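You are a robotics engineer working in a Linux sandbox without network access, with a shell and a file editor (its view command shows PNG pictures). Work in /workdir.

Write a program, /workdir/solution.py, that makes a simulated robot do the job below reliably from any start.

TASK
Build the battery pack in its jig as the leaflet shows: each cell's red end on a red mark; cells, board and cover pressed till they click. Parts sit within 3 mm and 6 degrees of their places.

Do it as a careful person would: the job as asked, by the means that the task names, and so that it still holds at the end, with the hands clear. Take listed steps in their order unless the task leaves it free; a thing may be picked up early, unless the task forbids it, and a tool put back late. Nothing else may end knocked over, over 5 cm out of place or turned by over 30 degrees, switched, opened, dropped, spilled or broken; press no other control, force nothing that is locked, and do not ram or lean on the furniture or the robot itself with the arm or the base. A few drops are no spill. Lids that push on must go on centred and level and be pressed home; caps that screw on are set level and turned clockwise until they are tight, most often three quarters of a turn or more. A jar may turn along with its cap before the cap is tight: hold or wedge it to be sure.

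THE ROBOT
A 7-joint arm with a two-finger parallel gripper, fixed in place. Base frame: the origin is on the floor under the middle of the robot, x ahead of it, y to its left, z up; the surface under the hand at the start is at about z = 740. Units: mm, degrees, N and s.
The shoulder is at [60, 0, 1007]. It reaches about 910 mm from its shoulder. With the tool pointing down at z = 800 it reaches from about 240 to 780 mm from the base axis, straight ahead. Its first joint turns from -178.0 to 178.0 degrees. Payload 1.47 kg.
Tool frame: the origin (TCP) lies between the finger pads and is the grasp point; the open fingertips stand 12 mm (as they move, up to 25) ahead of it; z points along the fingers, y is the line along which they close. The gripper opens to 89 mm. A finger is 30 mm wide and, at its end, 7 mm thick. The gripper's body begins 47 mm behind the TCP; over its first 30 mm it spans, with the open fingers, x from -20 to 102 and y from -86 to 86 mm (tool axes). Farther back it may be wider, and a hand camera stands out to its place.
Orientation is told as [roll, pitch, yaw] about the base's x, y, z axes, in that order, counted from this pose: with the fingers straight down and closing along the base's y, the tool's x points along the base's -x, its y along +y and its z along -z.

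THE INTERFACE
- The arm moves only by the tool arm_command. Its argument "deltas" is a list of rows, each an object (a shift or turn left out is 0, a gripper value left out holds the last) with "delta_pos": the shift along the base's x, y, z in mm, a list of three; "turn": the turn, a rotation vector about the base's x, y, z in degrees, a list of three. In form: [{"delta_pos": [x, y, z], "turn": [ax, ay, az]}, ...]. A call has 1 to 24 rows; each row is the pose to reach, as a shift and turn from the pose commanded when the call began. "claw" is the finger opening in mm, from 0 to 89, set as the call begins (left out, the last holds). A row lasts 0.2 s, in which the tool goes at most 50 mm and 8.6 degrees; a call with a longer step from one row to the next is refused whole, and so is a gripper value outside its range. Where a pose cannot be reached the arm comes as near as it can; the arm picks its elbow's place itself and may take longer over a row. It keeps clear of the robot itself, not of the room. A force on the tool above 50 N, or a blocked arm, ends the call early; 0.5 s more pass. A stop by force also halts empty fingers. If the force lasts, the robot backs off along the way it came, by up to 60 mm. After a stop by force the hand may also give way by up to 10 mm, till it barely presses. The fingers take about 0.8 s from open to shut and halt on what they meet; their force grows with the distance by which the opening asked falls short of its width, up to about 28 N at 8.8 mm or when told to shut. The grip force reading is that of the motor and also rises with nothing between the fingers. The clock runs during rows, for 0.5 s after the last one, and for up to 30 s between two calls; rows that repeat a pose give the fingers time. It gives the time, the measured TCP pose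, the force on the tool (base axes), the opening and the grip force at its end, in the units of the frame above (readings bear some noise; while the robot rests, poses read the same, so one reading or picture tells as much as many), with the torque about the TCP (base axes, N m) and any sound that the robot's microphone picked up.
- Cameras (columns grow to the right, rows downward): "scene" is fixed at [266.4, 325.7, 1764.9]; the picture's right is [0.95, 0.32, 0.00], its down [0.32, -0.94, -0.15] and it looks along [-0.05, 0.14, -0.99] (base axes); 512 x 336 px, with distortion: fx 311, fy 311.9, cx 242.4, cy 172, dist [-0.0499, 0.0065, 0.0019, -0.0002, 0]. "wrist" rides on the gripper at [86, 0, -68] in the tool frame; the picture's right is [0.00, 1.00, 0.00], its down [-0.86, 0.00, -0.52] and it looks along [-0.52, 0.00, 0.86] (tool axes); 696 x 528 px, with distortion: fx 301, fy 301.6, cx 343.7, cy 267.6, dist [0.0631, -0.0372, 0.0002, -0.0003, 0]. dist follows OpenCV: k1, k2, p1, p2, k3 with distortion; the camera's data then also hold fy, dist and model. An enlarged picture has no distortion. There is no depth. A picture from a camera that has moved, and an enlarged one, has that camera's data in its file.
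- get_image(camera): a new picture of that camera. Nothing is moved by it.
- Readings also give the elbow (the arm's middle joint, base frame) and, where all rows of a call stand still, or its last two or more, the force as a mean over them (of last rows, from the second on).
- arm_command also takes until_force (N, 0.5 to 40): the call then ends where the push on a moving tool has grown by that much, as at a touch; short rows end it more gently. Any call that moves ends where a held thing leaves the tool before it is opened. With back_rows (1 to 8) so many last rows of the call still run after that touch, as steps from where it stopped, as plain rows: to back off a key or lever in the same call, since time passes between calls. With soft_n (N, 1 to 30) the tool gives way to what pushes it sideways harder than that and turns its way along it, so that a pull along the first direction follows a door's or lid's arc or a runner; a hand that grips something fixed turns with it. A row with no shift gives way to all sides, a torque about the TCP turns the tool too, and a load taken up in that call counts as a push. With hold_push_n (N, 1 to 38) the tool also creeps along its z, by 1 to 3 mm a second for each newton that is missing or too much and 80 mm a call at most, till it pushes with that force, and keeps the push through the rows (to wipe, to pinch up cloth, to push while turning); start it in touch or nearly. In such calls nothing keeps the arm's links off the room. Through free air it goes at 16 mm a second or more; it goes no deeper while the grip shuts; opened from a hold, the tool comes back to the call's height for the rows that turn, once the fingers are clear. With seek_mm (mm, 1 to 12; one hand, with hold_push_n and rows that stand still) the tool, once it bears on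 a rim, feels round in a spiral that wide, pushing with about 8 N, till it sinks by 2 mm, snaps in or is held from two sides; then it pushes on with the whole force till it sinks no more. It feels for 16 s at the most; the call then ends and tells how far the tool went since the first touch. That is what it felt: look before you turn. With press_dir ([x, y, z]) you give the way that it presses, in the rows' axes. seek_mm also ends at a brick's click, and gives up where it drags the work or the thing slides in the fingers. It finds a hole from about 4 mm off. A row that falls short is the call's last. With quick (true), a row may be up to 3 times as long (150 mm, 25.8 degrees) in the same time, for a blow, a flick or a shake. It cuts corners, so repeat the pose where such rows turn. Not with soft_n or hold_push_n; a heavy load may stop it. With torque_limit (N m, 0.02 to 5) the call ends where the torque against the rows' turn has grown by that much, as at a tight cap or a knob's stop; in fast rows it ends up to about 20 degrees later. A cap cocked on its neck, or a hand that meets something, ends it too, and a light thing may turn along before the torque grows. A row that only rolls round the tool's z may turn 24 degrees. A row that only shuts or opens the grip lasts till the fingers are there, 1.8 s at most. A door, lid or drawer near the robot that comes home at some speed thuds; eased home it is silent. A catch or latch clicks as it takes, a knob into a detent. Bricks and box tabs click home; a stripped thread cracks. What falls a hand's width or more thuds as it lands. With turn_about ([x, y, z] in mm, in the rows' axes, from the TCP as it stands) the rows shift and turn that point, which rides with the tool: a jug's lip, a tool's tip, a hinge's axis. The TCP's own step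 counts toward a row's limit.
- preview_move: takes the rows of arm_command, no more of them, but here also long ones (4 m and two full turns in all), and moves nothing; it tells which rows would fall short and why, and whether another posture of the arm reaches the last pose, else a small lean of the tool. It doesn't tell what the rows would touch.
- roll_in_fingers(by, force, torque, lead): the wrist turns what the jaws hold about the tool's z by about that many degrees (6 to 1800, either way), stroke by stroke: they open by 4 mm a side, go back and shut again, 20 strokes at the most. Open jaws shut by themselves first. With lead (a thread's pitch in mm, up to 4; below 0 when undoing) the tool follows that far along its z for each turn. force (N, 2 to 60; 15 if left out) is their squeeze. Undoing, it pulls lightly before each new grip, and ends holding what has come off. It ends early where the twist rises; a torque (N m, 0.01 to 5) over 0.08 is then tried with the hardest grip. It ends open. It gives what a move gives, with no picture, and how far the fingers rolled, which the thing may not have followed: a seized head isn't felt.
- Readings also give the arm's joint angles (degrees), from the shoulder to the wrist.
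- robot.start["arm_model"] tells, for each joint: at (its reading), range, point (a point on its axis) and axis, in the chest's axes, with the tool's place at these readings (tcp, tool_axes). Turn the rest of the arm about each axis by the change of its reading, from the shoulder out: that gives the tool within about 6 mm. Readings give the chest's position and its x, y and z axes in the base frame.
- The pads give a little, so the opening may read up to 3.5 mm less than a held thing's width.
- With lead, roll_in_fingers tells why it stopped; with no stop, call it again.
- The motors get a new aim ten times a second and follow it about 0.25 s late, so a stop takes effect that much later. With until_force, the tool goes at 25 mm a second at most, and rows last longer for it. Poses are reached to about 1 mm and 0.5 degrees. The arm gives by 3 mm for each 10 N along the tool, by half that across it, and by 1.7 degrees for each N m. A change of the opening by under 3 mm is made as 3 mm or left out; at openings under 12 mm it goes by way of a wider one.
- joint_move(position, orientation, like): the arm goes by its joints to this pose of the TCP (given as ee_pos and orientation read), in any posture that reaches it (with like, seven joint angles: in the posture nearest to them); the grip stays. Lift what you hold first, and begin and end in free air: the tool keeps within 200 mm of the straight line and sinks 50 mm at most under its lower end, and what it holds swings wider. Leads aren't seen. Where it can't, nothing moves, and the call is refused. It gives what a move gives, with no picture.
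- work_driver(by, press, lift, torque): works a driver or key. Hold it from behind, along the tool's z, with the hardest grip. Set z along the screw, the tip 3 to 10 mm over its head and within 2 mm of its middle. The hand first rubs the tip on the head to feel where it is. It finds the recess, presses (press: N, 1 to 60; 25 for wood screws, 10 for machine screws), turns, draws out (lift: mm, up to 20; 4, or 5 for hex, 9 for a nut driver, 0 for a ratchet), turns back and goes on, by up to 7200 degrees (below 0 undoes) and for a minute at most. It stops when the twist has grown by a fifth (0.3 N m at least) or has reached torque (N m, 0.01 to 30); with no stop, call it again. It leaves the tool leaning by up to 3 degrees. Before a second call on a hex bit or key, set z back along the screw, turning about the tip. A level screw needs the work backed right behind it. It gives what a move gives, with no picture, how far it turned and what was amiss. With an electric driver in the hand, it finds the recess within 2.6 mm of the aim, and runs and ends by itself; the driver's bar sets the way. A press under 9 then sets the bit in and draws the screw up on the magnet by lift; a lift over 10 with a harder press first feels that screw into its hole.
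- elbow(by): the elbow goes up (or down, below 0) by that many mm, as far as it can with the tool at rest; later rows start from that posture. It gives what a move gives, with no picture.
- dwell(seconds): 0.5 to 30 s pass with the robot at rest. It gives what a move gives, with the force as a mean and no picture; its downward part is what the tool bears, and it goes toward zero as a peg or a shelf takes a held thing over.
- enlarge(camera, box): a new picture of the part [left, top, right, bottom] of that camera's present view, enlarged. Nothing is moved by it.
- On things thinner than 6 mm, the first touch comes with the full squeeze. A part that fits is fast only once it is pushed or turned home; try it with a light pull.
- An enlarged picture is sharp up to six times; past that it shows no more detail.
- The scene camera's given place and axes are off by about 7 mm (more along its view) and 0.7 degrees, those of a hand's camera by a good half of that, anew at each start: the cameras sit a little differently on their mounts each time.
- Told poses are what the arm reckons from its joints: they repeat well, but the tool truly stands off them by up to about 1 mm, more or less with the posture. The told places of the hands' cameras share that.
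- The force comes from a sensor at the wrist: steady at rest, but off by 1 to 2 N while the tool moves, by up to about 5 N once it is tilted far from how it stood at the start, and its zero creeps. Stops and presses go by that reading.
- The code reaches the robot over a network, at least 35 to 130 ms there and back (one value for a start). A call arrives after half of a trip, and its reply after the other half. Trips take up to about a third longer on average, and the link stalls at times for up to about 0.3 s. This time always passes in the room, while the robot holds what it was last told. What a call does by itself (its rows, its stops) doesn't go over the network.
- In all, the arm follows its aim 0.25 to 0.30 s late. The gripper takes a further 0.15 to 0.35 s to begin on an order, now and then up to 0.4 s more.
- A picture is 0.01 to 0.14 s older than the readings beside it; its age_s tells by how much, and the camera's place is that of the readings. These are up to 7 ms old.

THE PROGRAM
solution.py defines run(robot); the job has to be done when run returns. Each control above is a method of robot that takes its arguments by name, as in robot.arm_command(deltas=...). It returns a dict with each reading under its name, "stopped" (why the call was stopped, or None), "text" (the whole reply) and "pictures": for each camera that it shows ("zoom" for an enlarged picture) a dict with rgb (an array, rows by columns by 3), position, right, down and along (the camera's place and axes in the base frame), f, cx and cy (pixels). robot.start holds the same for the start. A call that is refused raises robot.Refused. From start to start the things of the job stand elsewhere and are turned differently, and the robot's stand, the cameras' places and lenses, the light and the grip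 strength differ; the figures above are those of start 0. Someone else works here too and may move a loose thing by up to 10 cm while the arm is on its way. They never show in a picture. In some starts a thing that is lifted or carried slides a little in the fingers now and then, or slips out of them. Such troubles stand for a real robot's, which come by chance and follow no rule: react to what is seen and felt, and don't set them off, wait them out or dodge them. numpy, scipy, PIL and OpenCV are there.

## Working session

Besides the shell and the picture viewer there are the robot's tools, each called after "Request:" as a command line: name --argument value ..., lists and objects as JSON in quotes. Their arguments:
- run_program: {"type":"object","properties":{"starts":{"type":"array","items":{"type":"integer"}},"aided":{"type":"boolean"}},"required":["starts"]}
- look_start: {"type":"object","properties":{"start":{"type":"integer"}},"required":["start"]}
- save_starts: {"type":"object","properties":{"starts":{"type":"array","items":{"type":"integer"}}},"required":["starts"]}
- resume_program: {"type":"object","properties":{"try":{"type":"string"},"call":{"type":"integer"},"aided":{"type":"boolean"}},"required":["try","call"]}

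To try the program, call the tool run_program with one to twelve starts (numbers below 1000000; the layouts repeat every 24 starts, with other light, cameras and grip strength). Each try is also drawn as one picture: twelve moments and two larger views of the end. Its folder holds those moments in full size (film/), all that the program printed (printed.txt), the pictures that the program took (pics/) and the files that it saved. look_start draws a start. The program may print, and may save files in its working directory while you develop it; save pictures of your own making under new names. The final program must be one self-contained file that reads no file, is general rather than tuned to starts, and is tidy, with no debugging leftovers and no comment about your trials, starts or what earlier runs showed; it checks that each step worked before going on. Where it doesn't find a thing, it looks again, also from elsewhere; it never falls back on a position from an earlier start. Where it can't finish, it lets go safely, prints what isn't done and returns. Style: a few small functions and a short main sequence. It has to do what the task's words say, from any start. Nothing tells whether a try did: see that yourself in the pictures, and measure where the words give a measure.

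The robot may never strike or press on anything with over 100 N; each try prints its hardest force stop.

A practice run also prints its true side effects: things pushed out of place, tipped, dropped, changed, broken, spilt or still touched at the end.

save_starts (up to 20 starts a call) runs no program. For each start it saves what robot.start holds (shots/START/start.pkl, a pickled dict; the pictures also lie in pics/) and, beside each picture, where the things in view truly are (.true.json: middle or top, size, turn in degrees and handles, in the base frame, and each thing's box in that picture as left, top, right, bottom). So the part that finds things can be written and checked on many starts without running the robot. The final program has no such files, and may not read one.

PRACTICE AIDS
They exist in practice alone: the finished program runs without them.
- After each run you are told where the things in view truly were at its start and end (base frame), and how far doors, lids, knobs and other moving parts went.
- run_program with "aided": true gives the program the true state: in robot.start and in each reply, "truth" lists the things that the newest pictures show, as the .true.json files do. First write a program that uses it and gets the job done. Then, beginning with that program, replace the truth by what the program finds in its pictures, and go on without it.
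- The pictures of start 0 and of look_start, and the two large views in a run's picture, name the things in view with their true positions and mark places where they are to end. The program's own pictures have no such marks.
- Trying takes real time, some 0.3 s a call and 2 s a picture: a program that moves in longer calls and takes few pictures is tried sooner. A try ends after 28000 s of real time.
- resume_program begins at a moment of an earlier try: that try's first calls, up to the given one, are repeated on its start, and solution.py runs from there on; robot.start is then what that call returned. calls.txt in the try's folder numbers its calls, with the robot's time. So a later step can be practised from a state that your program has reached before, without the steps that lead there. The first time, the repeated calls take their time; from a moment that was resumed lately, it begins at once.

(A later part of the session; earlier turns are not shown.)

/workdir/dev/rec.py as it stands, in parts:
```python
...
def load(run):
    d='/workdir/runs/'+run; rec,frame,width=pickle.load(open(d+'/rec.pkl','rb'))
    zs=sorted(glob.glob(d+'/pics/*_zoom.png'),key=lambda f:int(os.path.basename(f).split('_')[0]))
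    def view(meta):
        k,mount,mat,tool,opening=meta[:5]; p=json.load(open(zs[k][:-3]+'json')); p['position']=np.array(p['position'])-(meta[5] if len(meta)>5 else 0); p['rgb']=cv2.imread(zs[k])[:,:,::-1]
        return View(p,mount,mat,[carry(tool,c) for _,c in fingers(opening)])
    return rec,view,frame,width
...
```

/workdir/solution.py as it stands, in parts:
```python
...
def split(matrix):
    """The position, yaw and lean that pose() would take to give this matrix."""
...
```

View /tmp/pol063.png

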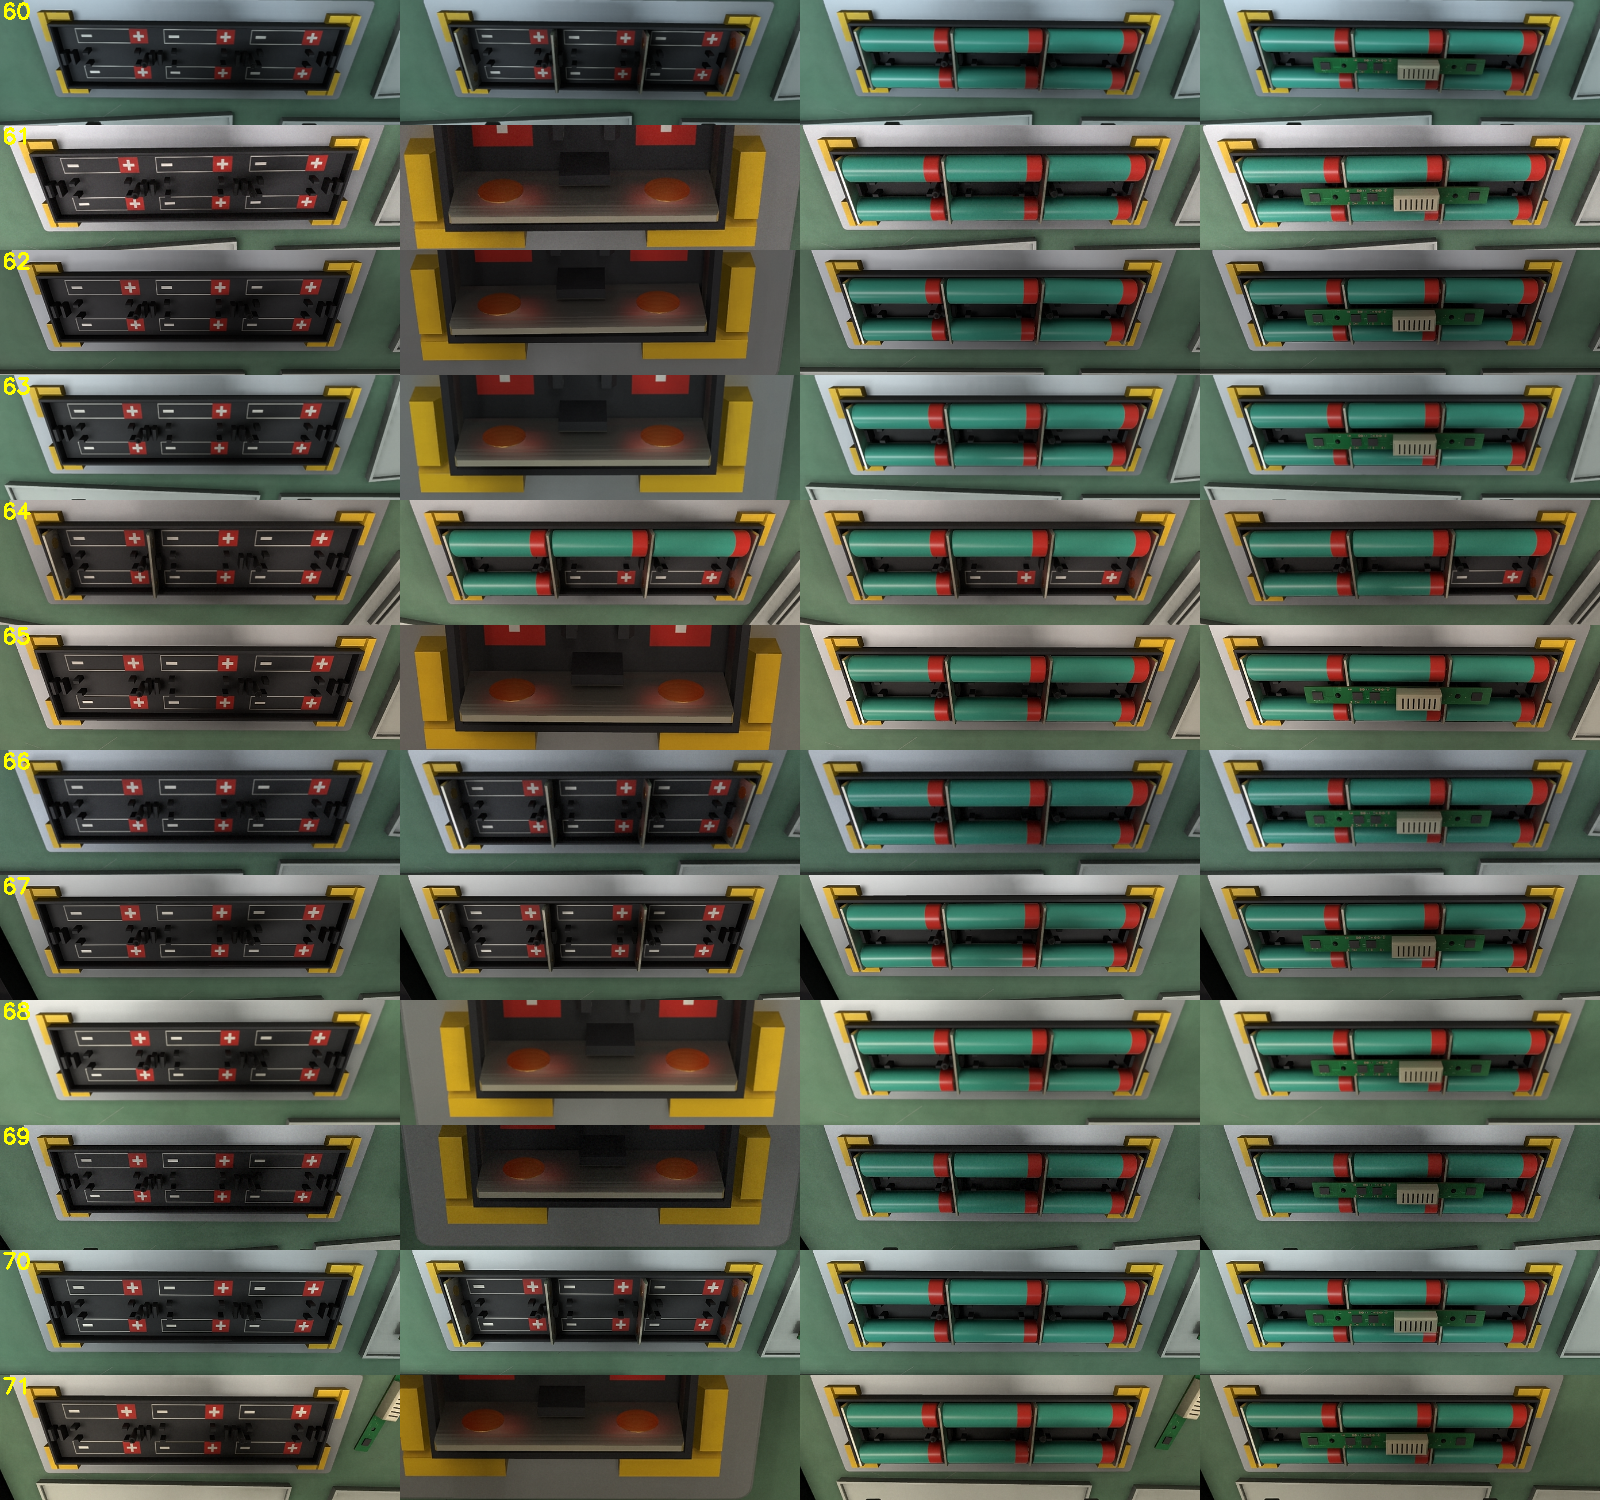

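Request:
run_program --starts '[72,73,74,75,76,77,78,79,80,81,82,83]'

```text
start 72: the program ran to its end; ended at 548 s after 440 calls; force stops 0; side effects: none; picture: runs/064_start72/film.png
truly, at the start (base frame, mm): battery jig middle [110.0, 595.0, 749.0], turned 0.0 degrees; battery shell middle [30.0, 459.0, 756.0], turned 1.0 degrees; contact plate middle [293.0, 648.0, 753.0], turned 2.0 degrees; contact plate middle [335.0, 650.0, 753.0], turned 2.0 degrees; contact plate middle [377.0, 652.0, 753.0], turned 2.0 degrees; contact plate middle [419.0, 653.0, 753.0], turned 2.0 degrees; protection board middle [468.0, 459.0, 746.0], turned -136.0 degrees; battery cover middle [32.0, 371.0, 751.0], turned 1.0 degrees; lithium cell middle [206.0, 539.0, 749.0], turned 1.0 degrees; lithium cell middle [355.0, 378.0, 753.0], turned 180.0 degrees; lithium cell middle [208.0, 322.0, 749.0], turned 20.0 degrees; lithium cell middle [368.0, 502.0, 753.0], turned 14.0 degrees; lithium cell middle [247.0, 439.0, 753.0], turned 117.0 degrees; lithium cell middle [474.0, 676.0, 749.0], turned -91.0 degrees; cell tray middle [305.0, 430.0, 747.0], turned 0.0 degrees; plate tray middle [358.0, 619.0, 746.0], turned 2.0 degrees
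truly, at the end (base frame, mm): battery jig middle [110.0, 595.0, 749.0], turned 0.0 degrees; battery shell middle [110.0, 595.0, 764.0], turned 0.0 degrees; contact plate middle [144.0, 596.0, 763.0], turned 0.0 degrees; protection board middle [110.0, 595.0, 779.0], turned 0.0 degrees; battery cover middle [110.0, 595.0, 771.0], turned 0.0 degrees; lithium cell middle [110.0, 612.0, 764.0], turned 0.0 degrees; lithium cell middle [110.0, 579.0, 764.0], turned 0.0 degrees; shell tray middle [31.0, 415.0, 743.0], turned 1.0 degrees; battery leaflet middle [157.0, 839.0, 873.0], turned -6.0 degrees; plate tray middle [358.0, 618.0, 746.0], turned 3.0 degrees; cell tray middle [305.0, 430.0, 747.0], turned 0.0 degrees; print key middle [-160.0, 717.0, 831.0], slid to -0.0 (shut 0.0, open 2.0); label printer middle [-188.0, 755.0, 802.0], turned 0.0 degrees; computer power button middle [-265.0, 828.0, 796.0], slid to -0.0 (shut 0.0, open 2.0)
truly, parts that move: print key slides from 0 (shut) to 2 (open) mm: -0 at the start, -0 to -0 on the way, -0 at the end; computer power button slides from 0 (shut) to 2 (open) mm: -0 at the start, -0 to -0 on the way, -0 at the end
The battery pack is built.

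start 73: the program ran to its end; ended at 516 s after 427 calls; force stops 0; side effects: none; picture: runs/064_start73/film.png
truly, at the start (base frame, mm): battery jig middle [568.0, 107.0, 749.0], turned -99.0 degrees; battery shell middle [430.0, 107.0, 756.0], turned -88.0 degrees; contact plate middle [589.0, -93.0, 753.0], turned -90.0 degrees; contact plate middle [589.0, -135.0, 753.0], turned -90.0 degrees; contact plate middle [589.0, -177.0, 753.0], turned -90.0 degrees; contact plate middle [588.0, -219.0, 753.0], turned -90.0 degrees; protection board middle [699.0, -316.0, 746.0], turned 4.0 degrees; battery cover middle [342.0, 104.0, 751.0], turned -88.0 degrees; lithium cell middle [310.0, -321.0, 749.0], turned 69.0 degrees; lithium cell middle [388.0, -336.0, 749.0], turned -136.0 degrees; lithium cell middle [380.0, -105.0, 753.0], turned 90.0 degrees; lithium cell middle [380.0, -205.0, 753.0], turned -90.0 degrees; lithium cell middle [432.0, -105.0, 753.0], turned -90.0 degrees; lithium cell middle [270.0, -31.0, 749.0], turned 90.0 degrees; shell tray middle [386.0, 106.0, 743.0], turned -88.0 degrees; print key middle [667.0, 310.0, 831.0], slid to -0.0 (shut 0.0, open 2.0)
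truly, at the end (base frame, mm): battery jig middle [568.0, 107.0, 749.0], turned -99.0 degrees; battery shell middle [568.0, 107.0, 764.0], turned -99.0 degrees; protection board middle [568.0, 107.0, 779.0], turned -99.0 degrees; battery cover middle [568.0, 107.0, 771.0], turned -99.0 degrees; shell tray middle [386.0, 106.0, 743.0], turned -88.0 degrees; print key middle [667.0, 310.0, 831.0], slid to -0.0 (shut 0.0, open 2.0); battery leaflet middle [830.0, 35.0, 873.0], turned -96.0 degrees; label printer middle [705.0, 338.0, 802.0], turned -90.0 degrees; plate tray middle [556.0, -156.0, 746.0], turned -90.0 degrees; cell tray middle [380.0, -155.0, 747.0], turned -90.0 degrees; laptop service cover middle [487.0, 500.0, 761.0], turned -94.0 degrees; label printer cord middle [923.0, 343.0, 768.0]
truly, parts that move: print key slides from 0 (shut) to 2 (open) mm: -0 at the start, -0 to -0 on the way, -0 at the end
The battery pack is built.

start 74: the program ran to its end; ended at 534 s after 425 calls; force stops 0; side effects: none; picture: runs/064_start74/film.png
truly, at the start (base frame, mm): battery jig middle [160.0, 545.0, 749.0], turned 0.0 degrees; battery shell middle [82.0, 424.0, 756.0], turned -7.0 degrees; contact plate middle [352.0, 609.0, 753.0], turned 2.0 degrees; contact plate middle [394.0, 611.0, 753.0], turned 2.0 degrees; contact plate middle [436.0, 612.0, 753.0], turned 2.0 degrees; contact plate middle [478.0, 614.0, 753.0], turned 2.0 degrees; protection board middle [519.0, 445.0, 746.0], turned -148.0 degrees; battery cover middle [72.0, 337.0, 751.0], turned -7.0 degrees; lithium cell middle [521.0, 350.0, 749.0], turned -163.0 degrees; lithium cell middle [401.0, 341.0, 753.0], turned -180.0 degrees; lithium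 cell middle [300.0, 392.0, 753.0], turned -180.0 degrees; lithium cell middle [386.0, 419.0, 753.0], turned -160.0 degrees; lithium cell middle [270.0, 628.0, 749.0], turned -3.0 degrees; lithium cell middle [421.0, 265.0, 749.0], turned -179.0 degrees; cell tray middle [350.0, 392.0, 747.0], turned 0.0 degrees
truly, at the end (base frame, mm): battery jig middle [160.0, 545.0, 749.0], turned 0.0 degrees; battery shell middle [160.0, 545.0, 764.0], turned 0.0 degrees; contact plate middle [194.0, 546.0, 763.0], turned 0.0 degrees; protection board middle [160.0, 545.0, 779.0], turned 0.0 degrees; battery cover middle [160.0, 545.0, 771.0], turned 0.0 degrees; lithium cell middle [160.0, 562.0, 764.0], turned 0.0 degrees; lithium cell middle [160.0, 529.0, 764.0], turned 0.0 degrees; shell tray middle [77.0, 380.0, 743.0], turned -7.0 degrees; cell tray middle [350.0, 392.0, 747.0], turned 0.0 degrees; plate tray middle [416.0, 579.0, 746.0], turned 2.0 degrees; battery leaflet middle [260.0, 817.0, 873.0], turned 13.0 degrees; label printer middle [-138.0, 705.0, 802.0], turned 0.0 degrees
truly, parts that move: print key slides from 0 (shut) to 2 (open) mm: -0 at the start, -0 to -0 on the way, -0 at the end
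The battery pack is built.

start 75: the program ran to its end; ended at 643 s after 535 calls; force stops 0; side effects: none; picture: runs/064_start75/film.png
truly, at the start (base frame, mm): battery jig middle [5.0, 625.0, 749.0], turned 159.0 degrees; battery shell middle [-15.0, 474.0, 756.0], turned 0.0 degrees; protection board middle [435.0, 608.0, 746.0], turned 101.0 degrees; battery cover middle [-15.0, 386.0, 751.0], turned 0.0 degrees; lithium cell middle [428.0, 376.0, 749.0], turned -120.0 degrees; lithium cell middle [425.0, 435.0, 749.0], turned -127.0 degrees; lithium cell middle [205.0, 430.0, 753.0], turned 180.0 degrees; lithium cell middle [305.0, 430.0, 753.0], turned 0.0 degrees; lithium cell middle [128.0, 470.0, 749.0], turned -96.0 degrees; lithium cell middle [305.0, 482.0, 753.0], turned 180.0 degrees; shell tray middle [-15.0, 430.0, 743.0], turned 0.0 degrees; cover screw middle [-299.0, 459.0, 762.0], turned to 720.0 degrees (shut 0.0, open 720.0); cover screw middle [-287.0, 619.0, 762.0], turned to 720.0 degrees (shut 0.0, open 720.0); laptop service cover middle [-400.0, 537.0, 761.0], turned -4.0 degrees
truly, at the end (base frame, mm): battery jig middle [5.0, 625.0, 749.0], turned 159.0 degrees; battery shell middle [5.0, 625.0, 764.0], turned -21.0 degrees; protection board middle [5.0, 625.0, 779.0], turned -21.0 degrees; battery cover middle [5.0, 625.0, 771.0], turned -21.0 degrees; lithium cell middle [-1.0, 610.0, 764.0], turned -21.0 degrees; battery leaflet middle [72.0, 839.0, 873.0], turned -2.0 degrees; shell tray middle [-15.0, 430.0, 743.0], turned 0.0 degrees; label printer middle [-238.0, 755.0, 802.0], turned 0.0 degrees; plate tray middle [311.0, 624.0, 746.0], turned -4.0 degrees; cell tray middle [255.0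, 430.0, 747.0], turned 0.0 degrees; laptop service cover middle [-400.0, 537.0, 761.0], turned -4.0 degrees; label printer cord middle [-244.0, 973.0, 768.0]
truly, parts that move: cover screw turns from 0 (shut) to 720 (open) degrees: 720 at the start, 720 to 720 on the way, 720 at the end; cover screw turns from 0 (shut) to 720 (open) degrees: 720 at the start, 720 to 720 on the way, 720 at the end; print key slides from 0 (shut) to 2 (open) mm: -0 at the start, -0 to -0 on the way, -0 at the end
Trouble: a move was stopped: stopped in row 4: the held thing left the tool; the commanded pose is now the measured one
Trouble: a move was stopped: stopped in row 5: the held thing left the tool; the commanded pose is now the measured one
The battery pack is built.

start 76: the program ran to its end; ended at 538 s after 446 calls; force stops 0; side effects: none; picture: runs/064_start76/film.png
truly, at the start (base frame, mm): battery jig middle [46.0, 586.0, 749.0], turned -14.0 degrees; battery shell middle [35.0, 424.0, 756.0], turned 0.0 degrees; contact plate middle [363.0, 644.0, 753.0], turned -22.0 degrees; contact plate middle [402.0, 629.0, 753.0], turned -22.0 degrees; contact plate middle [441.0, 614.0, 753.0], turned -22.0 degrees; contact plate middle [481.0, 598.0, 753.0], turned -22.0 degrees; protection board middle [370.0, 518.0, 753.0], turned -47.0 degrees; battery cover middle [35.0, 336.0, 751.0], turned 0.0 degrees; lithium cell middle [173.0, 358.0, 749.0], turned 97.0 degrees; lithium cell middle [478.0, 316.0, 749.0], turned 151.0 degrees; lithium cell middle [318.0, 367.0, 753.0], turned 92.0 degrees; lithium cell middle [475.0, 389.0, 749.0], turned 177.0 degrees; lithium cell middle [255.0, 432.0, 753.0], turned 0.0 degrees; lithium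 cell middle [282.0, 306.0, 753.0], turned -176.0 degrees; cell tray middle [305.0, 380.0, 747.0], turned 0.0 degrees; plate tray middle [410.0, 592.0, 746.0], turned -22.0 degrees
truly, at the end (base frame, mm): battery jig middle [46.0, 586.0, 749.0], turned -14.0 degrees; battery shell middle [46.0, 586.0, 764.0], turned -14.0 degrees; contact plate middle [79.0, 579.0, 763.0], turned -13.0 degrees; protection board middle [46.0, 586.0, 779.0], turned -14.0 degrees; battery cover middle [46.0, 586.0, 771.0], turned -14.0 degrees; lithium cell middle [50.0, 603.0, 764.0], turned -14.0 degrees; print key middle [-160.0, 667.0, 831.0], slid to -0.0 (shut 0.0, open 2.0); shell tray middle [35.0, 380.0, 743.0], turned 0.0 degrees; battery leaflet middle [152.0, 827.0, 873.0], turned 0.0 degrees; label printer middle [-188.0, 705.0, 802.0], turned 0.0 degrees; cell tray middle [305.0, 380.0, 747.0], turned 0.0 degrees; plate tray middle [409.0, 589.0, 746.0], turned -22.0 degrees; laptop service cover middle [-350.0, 487.0, 761.0], turned -4.0 degrees; label printer cord middle [-194.0, 923.0, 768.0]; usb stick middle [-325.0, 838.0, 832.0], turned 0.0 degrees
truly, parts that move: print key slides from 0 (shut) to 2 (open) mm: -0 at the start, -0 to -0 on the way, -0 at the end
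The battery pack is built.

start 77: the program ran to its end; ended at 616 s after 510 calls; force stops 0; side effects: none; picture: runs/064_start77/film.png
truly, at the start (base frame, mm): battery jig middle [10.0, 595.0, 749.0], turned 0.0 degrees; battery shell middle [-71.0, 483.0, 756.0], turned 1.0 degrees; contact plate middle [219.0, 669.0, 753.0], turned 1.0 degrees; contact plate middle [261.0, 669.0, 753.0], turned 1.0 degrees; contact plate middle [303.0, 670.0, 753.0], turned 1.0 degrees; contact plate middle [345.0, 670.0, 753.0], turned 1.0 degrees; protection board middle [337.0, 568.0, 753.0], turned -162.0 degrees; battery cover middle [-69.0, 395.0, 751.0], turned 1.0 degrees; lithium cell middle [374.0, 471.0, 749.0], turned 88.0 degrees; lithium cell middle [255.0, 378.0, 753.0], turned 180.0 degrees; lithium cell middle [84.0, 692.0, 749.0], turned 162.0 degrees; lithium cell middle [255.0, 430.0, 753.0], turned 0.0 degrees; lithium cell middle [155.0, 391.0, 753.0], turned -64.0 degrees; lithium cell middle [107.0, 324.0, 749.0], turned 4.0 degrees; cell tray middle [205.0, 430.0, 747.0], turned 0.0 degrees
truly, at the end (base frame, mm): battery jig middle [10.0, 595.0, 749.0], turned 0.0 degrees; battery shell middle [10.0, 595.0, 764.0], turned 0.0 degrees; contact plate middle [45.0, 596.0, 763.0], turned -1.0 degrees; protection board middle [10.0, 595.0, 779.0], turned 0.0 degrees; battery cover middle [10.0, 595.0, 771.0], turned 0.0 degrees; lithium cell middle [10.0, 612.0, 764.0], turned 0.0 degrees; shell tray middle [-70.0, 439.0, 743.0], turned 1.0 degrees; battery leaflet middle [68.0, 861.0, 873.0], turned -10.0 degrees; cell tray middle [205.0, 430.0, 747.0], turned 0.0 degrees; plate tray middle [282.0, 637.0, 746.0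], turned 1.0 degrees; print key middle [-260.0, 717.0, 831.0], slid to -0.0 (shut 0.0, open 2.0); label printer middle [-288.0, 755.0, 802.0], turned 0.0 degrees; computer power button middle [-365.0, 828.0, 796.0], slid to -0.0 (shut 0.0, open 2.0)
truly, parts that move: print key slides from 0 (shut) to 2 (open) mm: -0 at the start, -0 to -0 on the way, -0 at the end; computer power button slides from 0 (shut) to 2 (open) mm: -0 at the start, -0 to -0 on the way, -0 at the end
Trouble: a move was stopped: stopped in row 6: the held thing left the tool; the commanded pose is now the measured one
Trouble: a move was stopped: stopped in row 16: the held thing left the tool; the commanded pose is now the measured one
The battery pack is built.

start 78: the program ran to its end; ended at 642 s after 543 calls; force stops 0; side effects: none; picture: runs/064_start78/film.png
truly, at the start (base frame, mm): battery jig middle [3.0, 598.0, 749.0], turned 167.0 degrees; battery shell middle [-30.0, 436.0, 756.0], turned 1.0 degrees; contact plate middle [257.0, 638.0, 753.0], turned -2.0 degrees; contact plate middle [299.0, 636.0, 753.0], turned -2.0 degrees; contact plate middle [341.0, 635.0, 753.0], turned -2.0 degrees; contact plate middle [383.0, 634.0, 753.0], turned -2.0 degrees; protection board middle [188.0, 497.0, 746.0], turned 0.0 degrees; battery cover middle [-29.0, 348.0, 751.0], turned 1.0 degrees; lithium cell middle [306.0, 433.0, 753.0], turned -126.0 degrees; lithium cell middle [209.0, 364.0, 753.0], turned -103.0 degrees; lithium cell middle [425.0, 289.0, 749.0], turned -178.0 degrees; lithium cell middle [433.0, 434.0, 749.0], turned -48.0 degrees; lithium cell middle [431.0, 361.0, 749.0], turned 9.0 degrees; lithium cell middle [278.0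, 265.0, 749.0], turned -6.0 degrees; cell tray middle [255.0, 380.0, 747.0], turned 0.0 degrees
truly, at the end (base frame, mm): battery jig middle [3.0, 598.0, 749.0], turned 167.0 degrees; battery shell middle [3.0, 598.0, 764.0], turned -13.0 degrees; contact plate middle [37.0, 591.0, 763.0], turned -11.0 degrees; protection board middle [3.0, 598.0, 779.0], turned -13.0 degrees; battery cover middle [3.0, 598.0, 771.0], turned -13.0 degrees; lithium cell middle [0.0, 582.0, 764.0], turned -12.0 degrees; print key middle [-210.0, 667.0, 831.0], slid to -0.0 (shut 0.0, open 2.0); shell tray middle [-29.0, 392.0, 743.0], turned 1.0 degrees; battery leaflet middle [166.0, 806.0, 873.0], turned -2.0 degrees; label printer middle [-238.0, 705.0, 802.0], turned 0.0 degrees; plate tray middle [319.0, 603.0, 746.0], turned -1.0 degrees; cell tray middle [255.0, 380.0, 747.0], turned 0.0 degrees; computer power button middle [-315.0, 778.0, 796.0], slid to -0.0 (shut 0.0, open 2.0); label printer cord middle [-244.0, 923.0, 768.0]; laptop service cover middle [-400.0, 487.0, 761.0], turned -4.0 degrees
truly, parts that move: print key slides from 0 (shut) to 2 (open) mm: -0 at the start, -0 to -0 on the way, -0 at the end; computer power button slides from 0 (shut) to 2 (open) mm: -0 at the start, -0 to -0 on the way, -0 at the end
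Trouble: a move was stopped: stopped in row 4: the held thing left the tool; the commanded pose is now the measured one
Trouble: a move was stopped: stopped in row 5: the held thing left the tool; the commanded pose is now the measured one
The battery pack is built.

start 79: the program ran to its end; ended at 541 s after 443 calls; force stops 0; side effects: none; picture: runs/064_start79/film.png
truly, at the start (base frame, mm): battery jig middle [465.0, 518.0, 749.0], turned 149.0 degrees; battery shell middle [325.0, 432.0, 756.0], turned -48.0 degrees; contact plate middle [622.0, 396.0, 753.0], turned -28.0 degrees; contact plate middle [659.0, 376.0, 753.0], turned -28.0 degrees; contact plate middle [696.0, 357.0, 753.0], turned -28.0 degrees; contact plate middle [733.0, 337.0, 753.0], turned -28.0 degrees; protection board middle [662.0, 265.0, 753.0], turned 153.0 degrees; battery cover middle [260.0, 373.0, 751.0], turned -48.0 degrees; lithium cell middle [294.0, 229.0, 749.0], turned 130.0 degrees; lithium cell middle [587.0, 130.0, 749.0], turned -135.0 degrees; lithium cell middle [444.0, 76.0, 749.0], turned 124.0 degrees; lithium cell middle [649.0, 109.0, 749.0], turned 142.0 degrees; lithium cell middle [576.0, 40.0, 749.0], turned -155.0 degrees; lithium cell middle [517.0, 194.0, 753.0], turned -45.0 degrees; shell tray middle [293.0, 402.0, 743.0], turned -48.0 degrees; laptop service cover middle [96.0, 733.0, 761.0], turned -49.0 degrees
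truly, at the end (base frame, mm): battery jig middle [465.0, 518.0, 749.0], turned 149.0 degrees; battery shell middle [466.0, 518.0, 764.0], turned -31.0 degrees; contact plate middle [496.0, 500.0, 763.0], turned -31.0 degrees; protection board middle [466.0, 518.0, 779.0], turned -31.0 degrees; battery cover middle [466.0, 518.0, 771.0], turned -31.0 degrees; lithium cell middle [457.0, 504.0, 764.0], turned -31.0 degrees; shell tray middle [293.0, 402.0, 743.0], turned -48.0 degrees; print key middle [358.0, 726.0, 831.0], slid to -0.0 (shut 0.0, open 2.0); battery leaflet middle [691.0, 645.0, 873.0], turned -40.0 degrees; label printer middle [365.0, 773.0, 802.0], turned -45.0 degrees; plate tray middle [662.0, 338.0, 746.0], turned -28.0 degrees; cell tray middle [484.0, 195.0, 747.0], turned -45.0 degrees; computer power button middle [363.0, 879.0, 796.0], slid to -0.0 (shut 0.0, open 2.0); label printer cord middle [515.0, 931.0, 768.0]; laptop service cover middle [96.0, 733.0, 761.0], turned -49.0 degrees
truly, parts that move: print key slides from 0 (shut) to 2 (open) mm: -0 at the start, -0 to -0 on the way, -0 at the end; computer power button slides from 0 (shut) to 2 (open) mm: -0 at the start, -0 to -0 on the way, -0 at the end
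The battery pack is built.

start 80: the program ran to its end; ended at 601 s after 496 calls; force stops 0; side effects: none; picture: runs/064_start80/film.png
truly, at the start (base frame, mm): battery jig middle [110.0, 545.0, 749.0], turned 0.0 degrees; battery shell middle [43.0, 408.0, 756.0], turned 2.0 degrees; contact plate middle [292.0, 604.0, 753.0], turned 0.0 degrees; contact plate middle [334.0, 604.0, 753.0], turned 0.0 degrees; contact plate middle [376.0, 604.0, 753.0], turned 0.0 degrees; contact plate middle [418.0, 604.0, 753.0], turned 0.0 degrees; protection board middle [454.0, 704.0, 746.0], turned 20.0 degrees; battery cover middle [45.0, 321.0, 751.0], turned 2.0 degrees; lithium cell middle [166.0, 644.0, 749.0], turned -106.0 degrees; lithium cell middle [355.0, 328.0, 753.0], turned 180.0 degrees; lithium cell middle [442.0, 311.0, 749.0], turned -132.0 degrees; lithium cell middle [491.0, 469.0, 749.0], turned -62.0 degrees; lithium cell middle [365.0, 425.0, 753.0], turned 83.0 degrees; lithium cell middle [495.0, 566.0, 749.0], turned 127.0 degrees; shell tray middle [44.0, 364.0, 743.0], turned 2.0 degrees; battery leaflet middle [119.0, 806.0, 873.0], turned 1.0 degrees
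truly, at the end (base frame, mm): battery jig middle [110.0, 545.0, 749.0], turned 0.0 degrees; battery shell middle [110.0, 545.0, 764.0], turned 0.0 degrees; contact plate middle [145.0, 546.0, 763.0], turned -1.0 degrees; protection board middle [110.0, 545.0, 779.0], turned 0.0 degrees; battery cover middle [110.0, 545.0, 771.0], turned 0.0 degrees; lithium cell middle [110.0, 562.0, 764.0], turned 0.0 degrees; shell tray middle [44.0, 365.0, 743.0], turned 2.0 degrees; battery leaflet middle [119.0, 806.0, 873.0], turned 1.0 degrees; plate tray middle [355.0, 573.0, 746.0], turned 0.0 degrees; cell tray middle [305.0, 381.0, 747.0], turned 0.0 degrees; label printer middle [-188.0, 705.0, 802.0], turned 0.0 degrees
truly, parts that move: print key slides from 0 (shut) to 2 (open) mm: -0 at the start, -0 to -0 on the way, -0 at the end
Trouble: the fingers did not shut on the cell
The battery pack is built.

start 81: the program ran to its end; ended at 603 s after 477 calls; force stops 0; side effects: none; picture: runs/064_start81/film.png
truly, at the start (base frame, mm): battery jig middle [10.0, 595.0, 749.0], turned 0.0 degrees; battery shell middle [-81.0, 473.0, 756.0], turned -1.0 degrees; contact plate middle [199.0, 644.0, 753.0], turned 5.0 degrees; contact plate middle [241.0, 648.0, 753.0], turned 5.0 degrees; contact plate middle [283.0, 651.0, 753.0], turned 5.0 degrees; contact plate middle [324.0, 655.0, 753.0], turned 5.0 degrees; protection board middle [390.0, 583.0, 746.0], turned 83.0 degrees; battery cover middle [-82.0, 385.0, 751.0], turned -1.0 degrees; lithium cell middle [80.0, 383.0, 749.0], turned -84.0 degrees; lithium cell middle [255.0, 378.0, 753.0], turned -180.0 degrees; lithium cell middle [155.0, 430.0, 753.0], turned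 -180.0 degrees; lithium cell middle [372.0, 393.0, 749.0], turned 84.0 degrees; lithium cell middle [249.0, 450.0, 753.0], turned -115.0 degrees; lithium cell middle [71.0, 492.0, 749.0], turned -87.0 degrees; cell tray middle [205.0, 430.0, 747.0], turned 0.0 degrees; plate tray middle [264.0, 618.0, 746.0], turned 5.0 degrees
truly, at the end (base frame, mm): battery jig middle [10.0, 595.0, 749.0], turned 0.0 degrees; battery shell middle [10.0, 595.0, 764.0], turned 0.0 degrees; contact plate middle [45.0, 596.0, 763.0], turned 0.0 degrees; protection board middle [10.0, 595.0, 779.0], turned 0.0 degrees; battery cover middle [10.0, 595.0, 771.0], turned 0.0 degrees; lithium cell middle [10.0, 579.0, 764.0], turned 0.0 degrees; shell tray middle [-81.0, 429.0, 743.0], turned -1.0 degrees; battery leaflet middle [50.0, 832.0, 873.0], turned -4.0 degrees; plate tray middle [264.0, 618.0, 746.0], turned 5.0 degrees; cell tray middle [205.0, 430.0, 747.0], turned 0.0 degrees; print key middle [-260.0, 717.0, 831.0], slid to -0.0 (shut 0.0, open 2.0); label printer middle [-288.0, 755.0, 802.0], turned 0.0 degrees
truly, parts that move: print key slides from 0 (shut) to 2 (open) mm: -0 at the start, -0 to -0 on the way, -0 at the end
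Trouble: the fingers did not shut on the cell
The battery pack is built.

start 82: the program ran to its end; ended at 1128 s after 912 calls; force stops 1, the hardest at 50 N; side effects: none; picture: runs/064_start82/film.png
truly, at the start (base frame, mm): battery jig middle [556.0, -129.0, 749.0], turned -78.0 degrees; battery shell middle [359.0, -66.0, 756.0], turned -89.0 degrees; contact plate middle [552.0, -341.0, 753.0], turned -91.0 degrees; contact plate middle [551.0, -383.0, 753.0], turned -91.0 degrees; contact plate middle [551.0, -425.0, 753.0], turned -91.0 degrees; contact plate middle [550.0, -467.0, 753.0], turned -91.0 degrees; protection board middle [636.0, -441.0, 746.0], turned -85.0 degrees; battery cover middle [271.0, -68.0, 751.0], turned -89.0 degrees; lithium cell middle [318.0, -408.0, 753.0], turned -178.0 degrees; lithium cell middle [320.0, -481.0, 749.0], turned -172.0 degrees; lithium cell middle [397.0, -526.0, 749.0], turned 171.0 degrees; lithium cell middle [484.0, -540.0, 749.0], turned 112.0 degrees; lithium cell middle [318.0, -286.0, 753.0], turned -51.0 degrees; lithium cell middle [386.0, -395.0, 753.0], turned 91.0 degrees; cell tray middle [333.0, -346.0, 747.0], turned -89.0 degrees; plate tray middle [519.0, -403.0, 746.0], turned -91.0 degrees
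truly, at the end (base frame, mm): battery jig middle [556.0, -129.0, 749.0], turned -78.0 degrees; battery shell middle [556.0, -129.0, 764.0], turned -78.0 degrees; contact plate middle [564.0, -163.0, 763.0], turned -77.0 degrees; protection board middle [556.0, -129.0, 779.0], turned -78.0 degrees; battery cover middle [556.0, -129.0, 771.0], turned -78.0 degrees; lithium cell middle [572.0, -126.0, 764.0], turned -78.0 degrees; battery leaflet middle [784.0, -208.0, 873.0], turned -97.0 degrees; shell tray middle [315.0, -67.0, 743.0], turned -89.0 degrees; label printer middle [655.0, 138.0, 802.0], turned -90.0 degrees; plate tray middle [519.0, -403.0, 746.0], turned -91.0 degrees; cell tray middle [333.0, -346.0, 747.0], turned -89.0 degrees; label printer cord middle [873.0, 143.0, 768.0]
truly, parts that move: print key slides from 0 (shut) to 2 (open) mm: -0 at the start, -0 to -0 on the way, -0 at the end
Trouble: a move was stopped: stopped in row 7: the held thing left the tool; the commanded pose is now the measured one
Trouble: the contact plate is not where it was seen
Trouble: the contact plate is not where it was seen
Trouble: the fingers did not shut on the fallen plate
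Trouble: a move was stopped: stopped in row 6: the held thing left the tool; the commanded pose is now the measured one
The battery pack is built.

start 83: the program ran to its end; ended at 563 s after 457 calls; force stops 0; side effects: none; picture: runs/064_start83/film.png
truly, at the start (base frame, mm): battery jig middle [495.0, -60.0, 749.0], turned -90.0 degrees; battery shell middle [372.0, 29.0, 756.0], turned -92.0 degrees; contact plate middle [546.0, -255.0, 753.0], turned -83.0 degrees; contact plate middle [552.0, -297.0, 753.0], turned -83.0 degrees; contact plate middle [557.0, -339.0, 753.0], turned -83.0 degrees; contact plate middle [562.0, -380.0, 753.0], turned -83.0 degrees; protection board middle [472.0, -361.0, 757.0], turned 77.0 degrees; battery cover middle [284.0, 32.0, 751.0], turned -92.0 degrees; lithium cell middle [602.0, -144.0, 749.0], turned -36.0 degrees; lithium cell middle [233.0, -417.0, 749.0], turned 126.0 degrees; lithium cell middle [332.0, -130.0, 749.0], turned 13.0 degrees; lithium cell middle [330.0, -305.0, 753.0], turned -90.0 degrees; lithium cell middle [382.0, -205.0, 753.0], turned -90.0 degrees; lithium cell middle [335.0, -429.0, 749.0], turned -123.0 degrees; shell tray middle [328.0, 30.0, 743.0], turned -92.0 degrees; print key middle [617.0, 210.0, 831.0], slid to -0.0 (shut 0.0, open 2.0)
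truly, at the end (base frame, mm): battery jig middle [495.0, -60.0, 749.0], turned -90.0 degrees; battery shell middle [495.0, -61.0, 764.0], turned -90.0 degrees; protection board middle [495.0, -61.0, 779.0], turned -90.0 degrees; battery cover middle [495.0, -61.0, 771.0], turned -90.0 degrees; lithium cell middle [512.0, -61.0, 764.0], turned -90.0 degrees; lithium cell middle [479.0, -61.0, 764.0], turned -90.0 degrees; shell tray middle [328.0, 30.0, 743.0], turned -92.0 degrees; battery leaflet middle [754.0, -146.0, 873.0], turned -88.0 degrees; cell tray middle [330.0, -255.0, 747.0], turned -90.0 degrees; plate tray middle [522.0, -322.0, 746.0], turned -83.0 degrees; label printer middle [655.0, 238.0, 802.0], turned -90.0 degrees
truly, parts that move: print key slides from 0 (shut) to 2 (open) mm: -0 at the start, -0 to -0 on the way, -0 at the end
Trouble: a move was stopped: stopped in row 5: the held thing left the tool; the commanded pose is now the measured one
The battery pack is built.
```

```bash
cd /workdir && cat > dev/pol.py <<'E'
import glob,cv2,numpy as np,sys,json
dirs=['/workdir/runs/063_start64']+sorted(glob.glob('/workdir/runs/064_start*'))
rows=[]
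for d in dirs:
    fs=sorted(glob.glob(d+'/pics/*_zoom.png'),key=lambda f:int(f.split('/')[-1].split('_')[0]))
    meta=[json.load(open(f[:-3]+'json')) for f in fs]
    # views taken from the same place as the last look at the whole jig
    ref=None
    for k in range(len(fs)-5,0,-1):
        if abs(meta[k]['position'][2]-933)<3: ref=meta[k]; break
    same=[f for f,m in zip(fs,meta) if np.linalg.norm(np.subtract(m['position'],ref['position']))<6 and np.dot(m['right'],ref['right'])>0.99]
    pick=[same[1],same[-2],same[-1],fs[-1]]
    ims=[cv2.resize(cv2.imread(f),(400,300))[85:215] for f in pick[:3]]+[cv2.resize(cv2.imread(pick[3]),(173,130))]
    r=np.hstack(ims); cv2.putText(r,d.split('start')[-1],(2,18),0,0.7,(0,255,255),2); rows.append(r)
cv2.imwrite('/tmp/pol064.png',np.vstack(rows))
E
python dev/pol.py; cat runs/06[34]_start*/printed.txt | sed 's/in row [0-9]*//' | sort | uniq -c; for r in 063 064; do echo $r $(cat runs/${r}_start*/printed.txt | grep -c "left the tool"); done; grep -l "left the tool" runs/06[34]_start*/printed.txt | wc -l; md5sum solution.py runs/063_start60/solution.py runs/064_start83/solution.py
```

```text
     24 The battery pack is built.
     16 Trouble: a move was stopped: stopped : the held thing left the tool; the commanded pose is now the measured one
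      2 Trouble: a pose is out of reach
      1 Trouble: the board does not go into its seat
      1 Trouble: the board is not where it was seen
      1 Trouble: the cell is not where it was seen
      2 Trouble: the contact plate is not where it was seen
      3 Trouble: the fingers did not shut on the cell
      1 Trouble: the fingers did not shut on the fallen plate
063 7
064 9
10
744a64c0ce520d893e78173685683c41  solution.py
744a64c0ce520d893e78173685683c41  runs/063_start60/solution.py
744a64c0ce520d893e78173685683c41  runs/064_start83/solution.py
```

View /tmp/pol064.png

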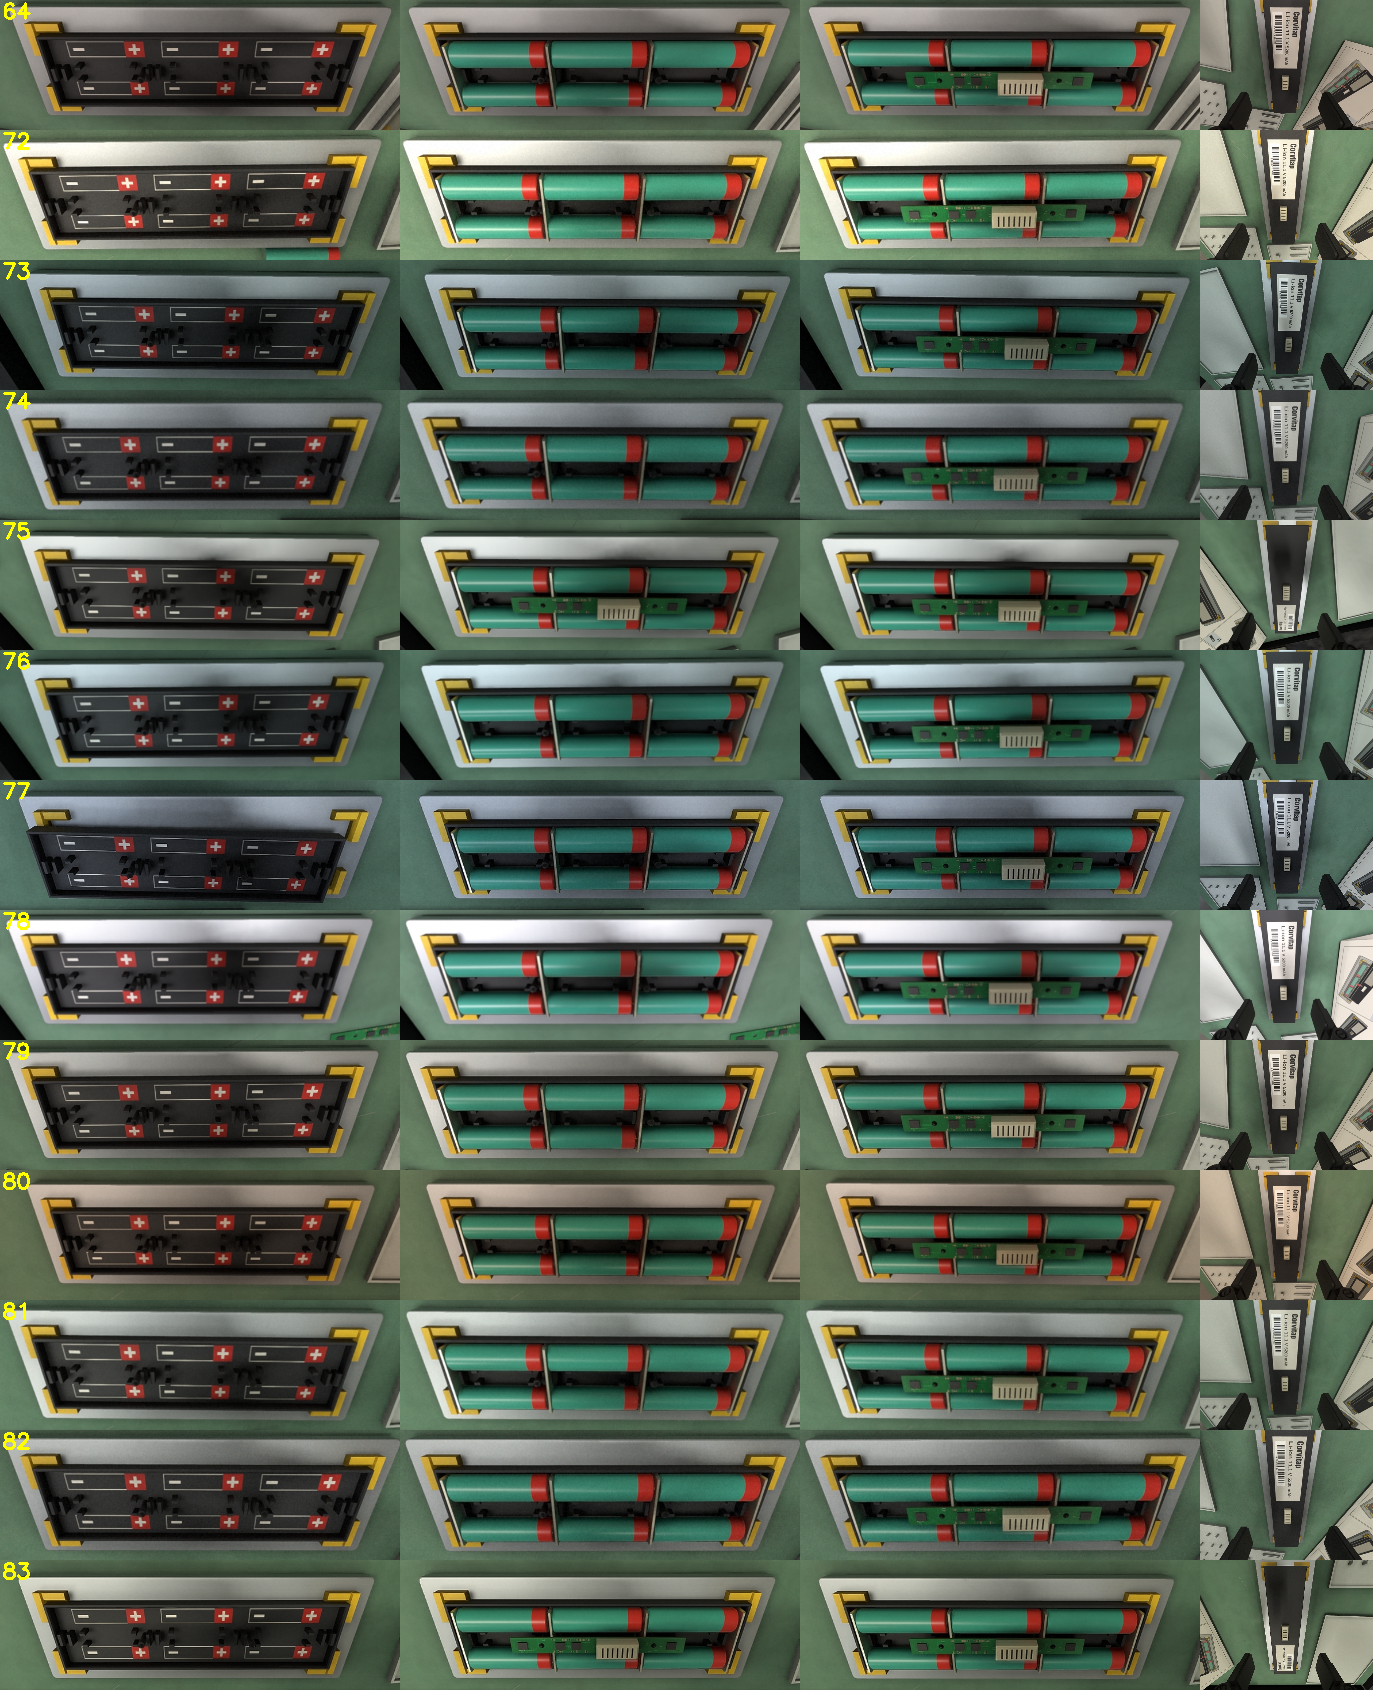

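View /workdir/runs/064_start82/film.png

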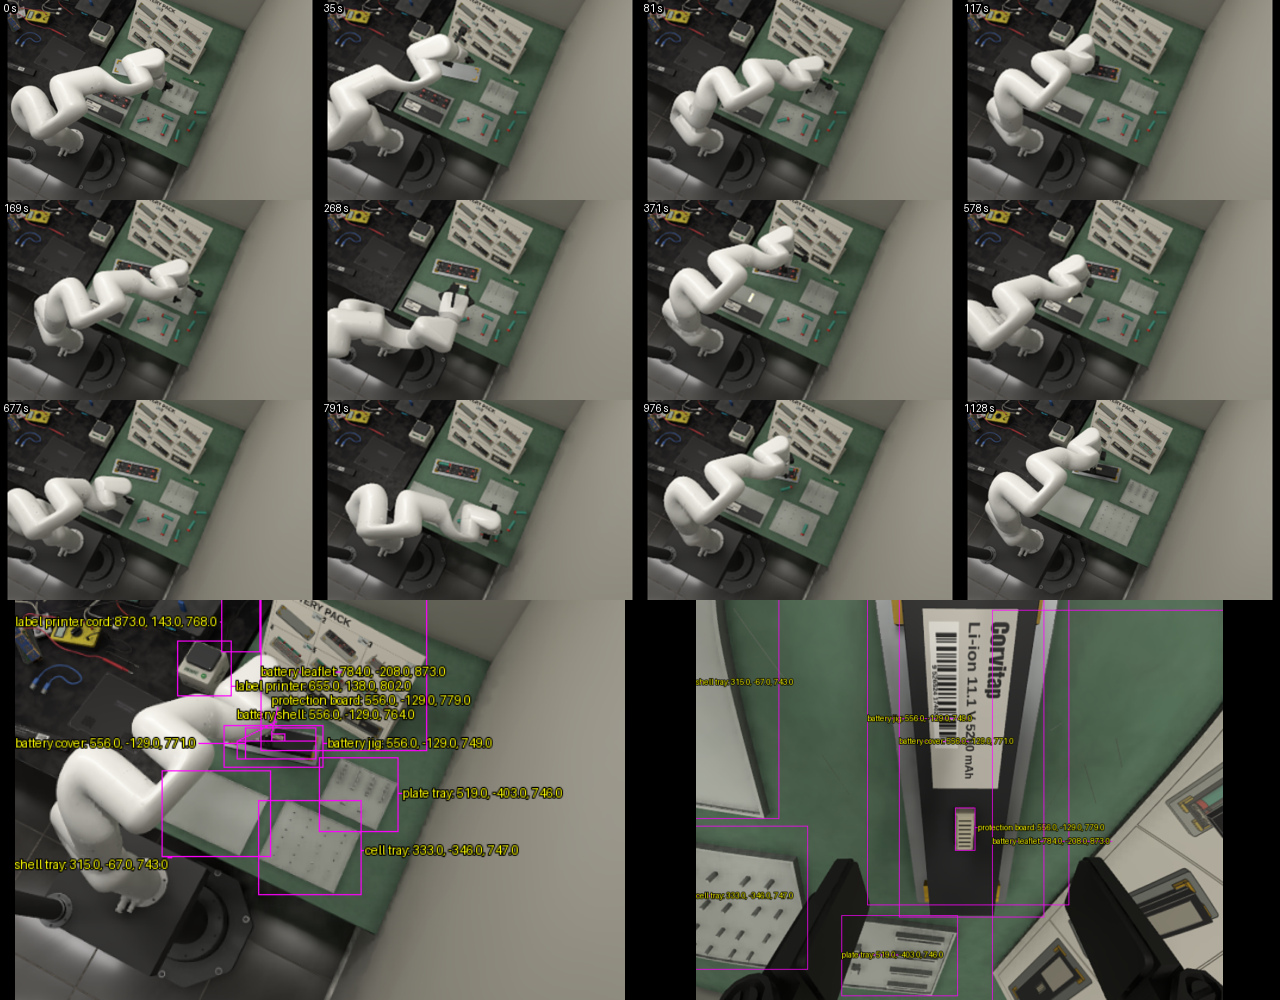

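```bash
cd /workdir && awk '{$1="";$2="";$3="";print}' runs/064_start82/calls.txt | sort | uniq -c; ls runs/064_start82; python -c "import ast;ast.parse(open('solution.py').read())"; tail -14 solution.py
```

```text
    447    arm_command
    157    enlarge
      2    get_image
     33    joint_move
    273    preview_move
calls.txt
film
film.png
pics
printed.txt
solution.py
            let_go(bench)
        bench.rise()


def run(robot):
    bench = Bench(Arm(robot))
    try:
        prepare(bench)
        for model, seat in STEPS:
            build(bench, model, seat)
        print("The battery pack is built.")
    except Trouble:
        withdraw(bench)
        print("Not done:", ", ".join(model.name for model, _ in STEPS[len(bench.built):]))
```

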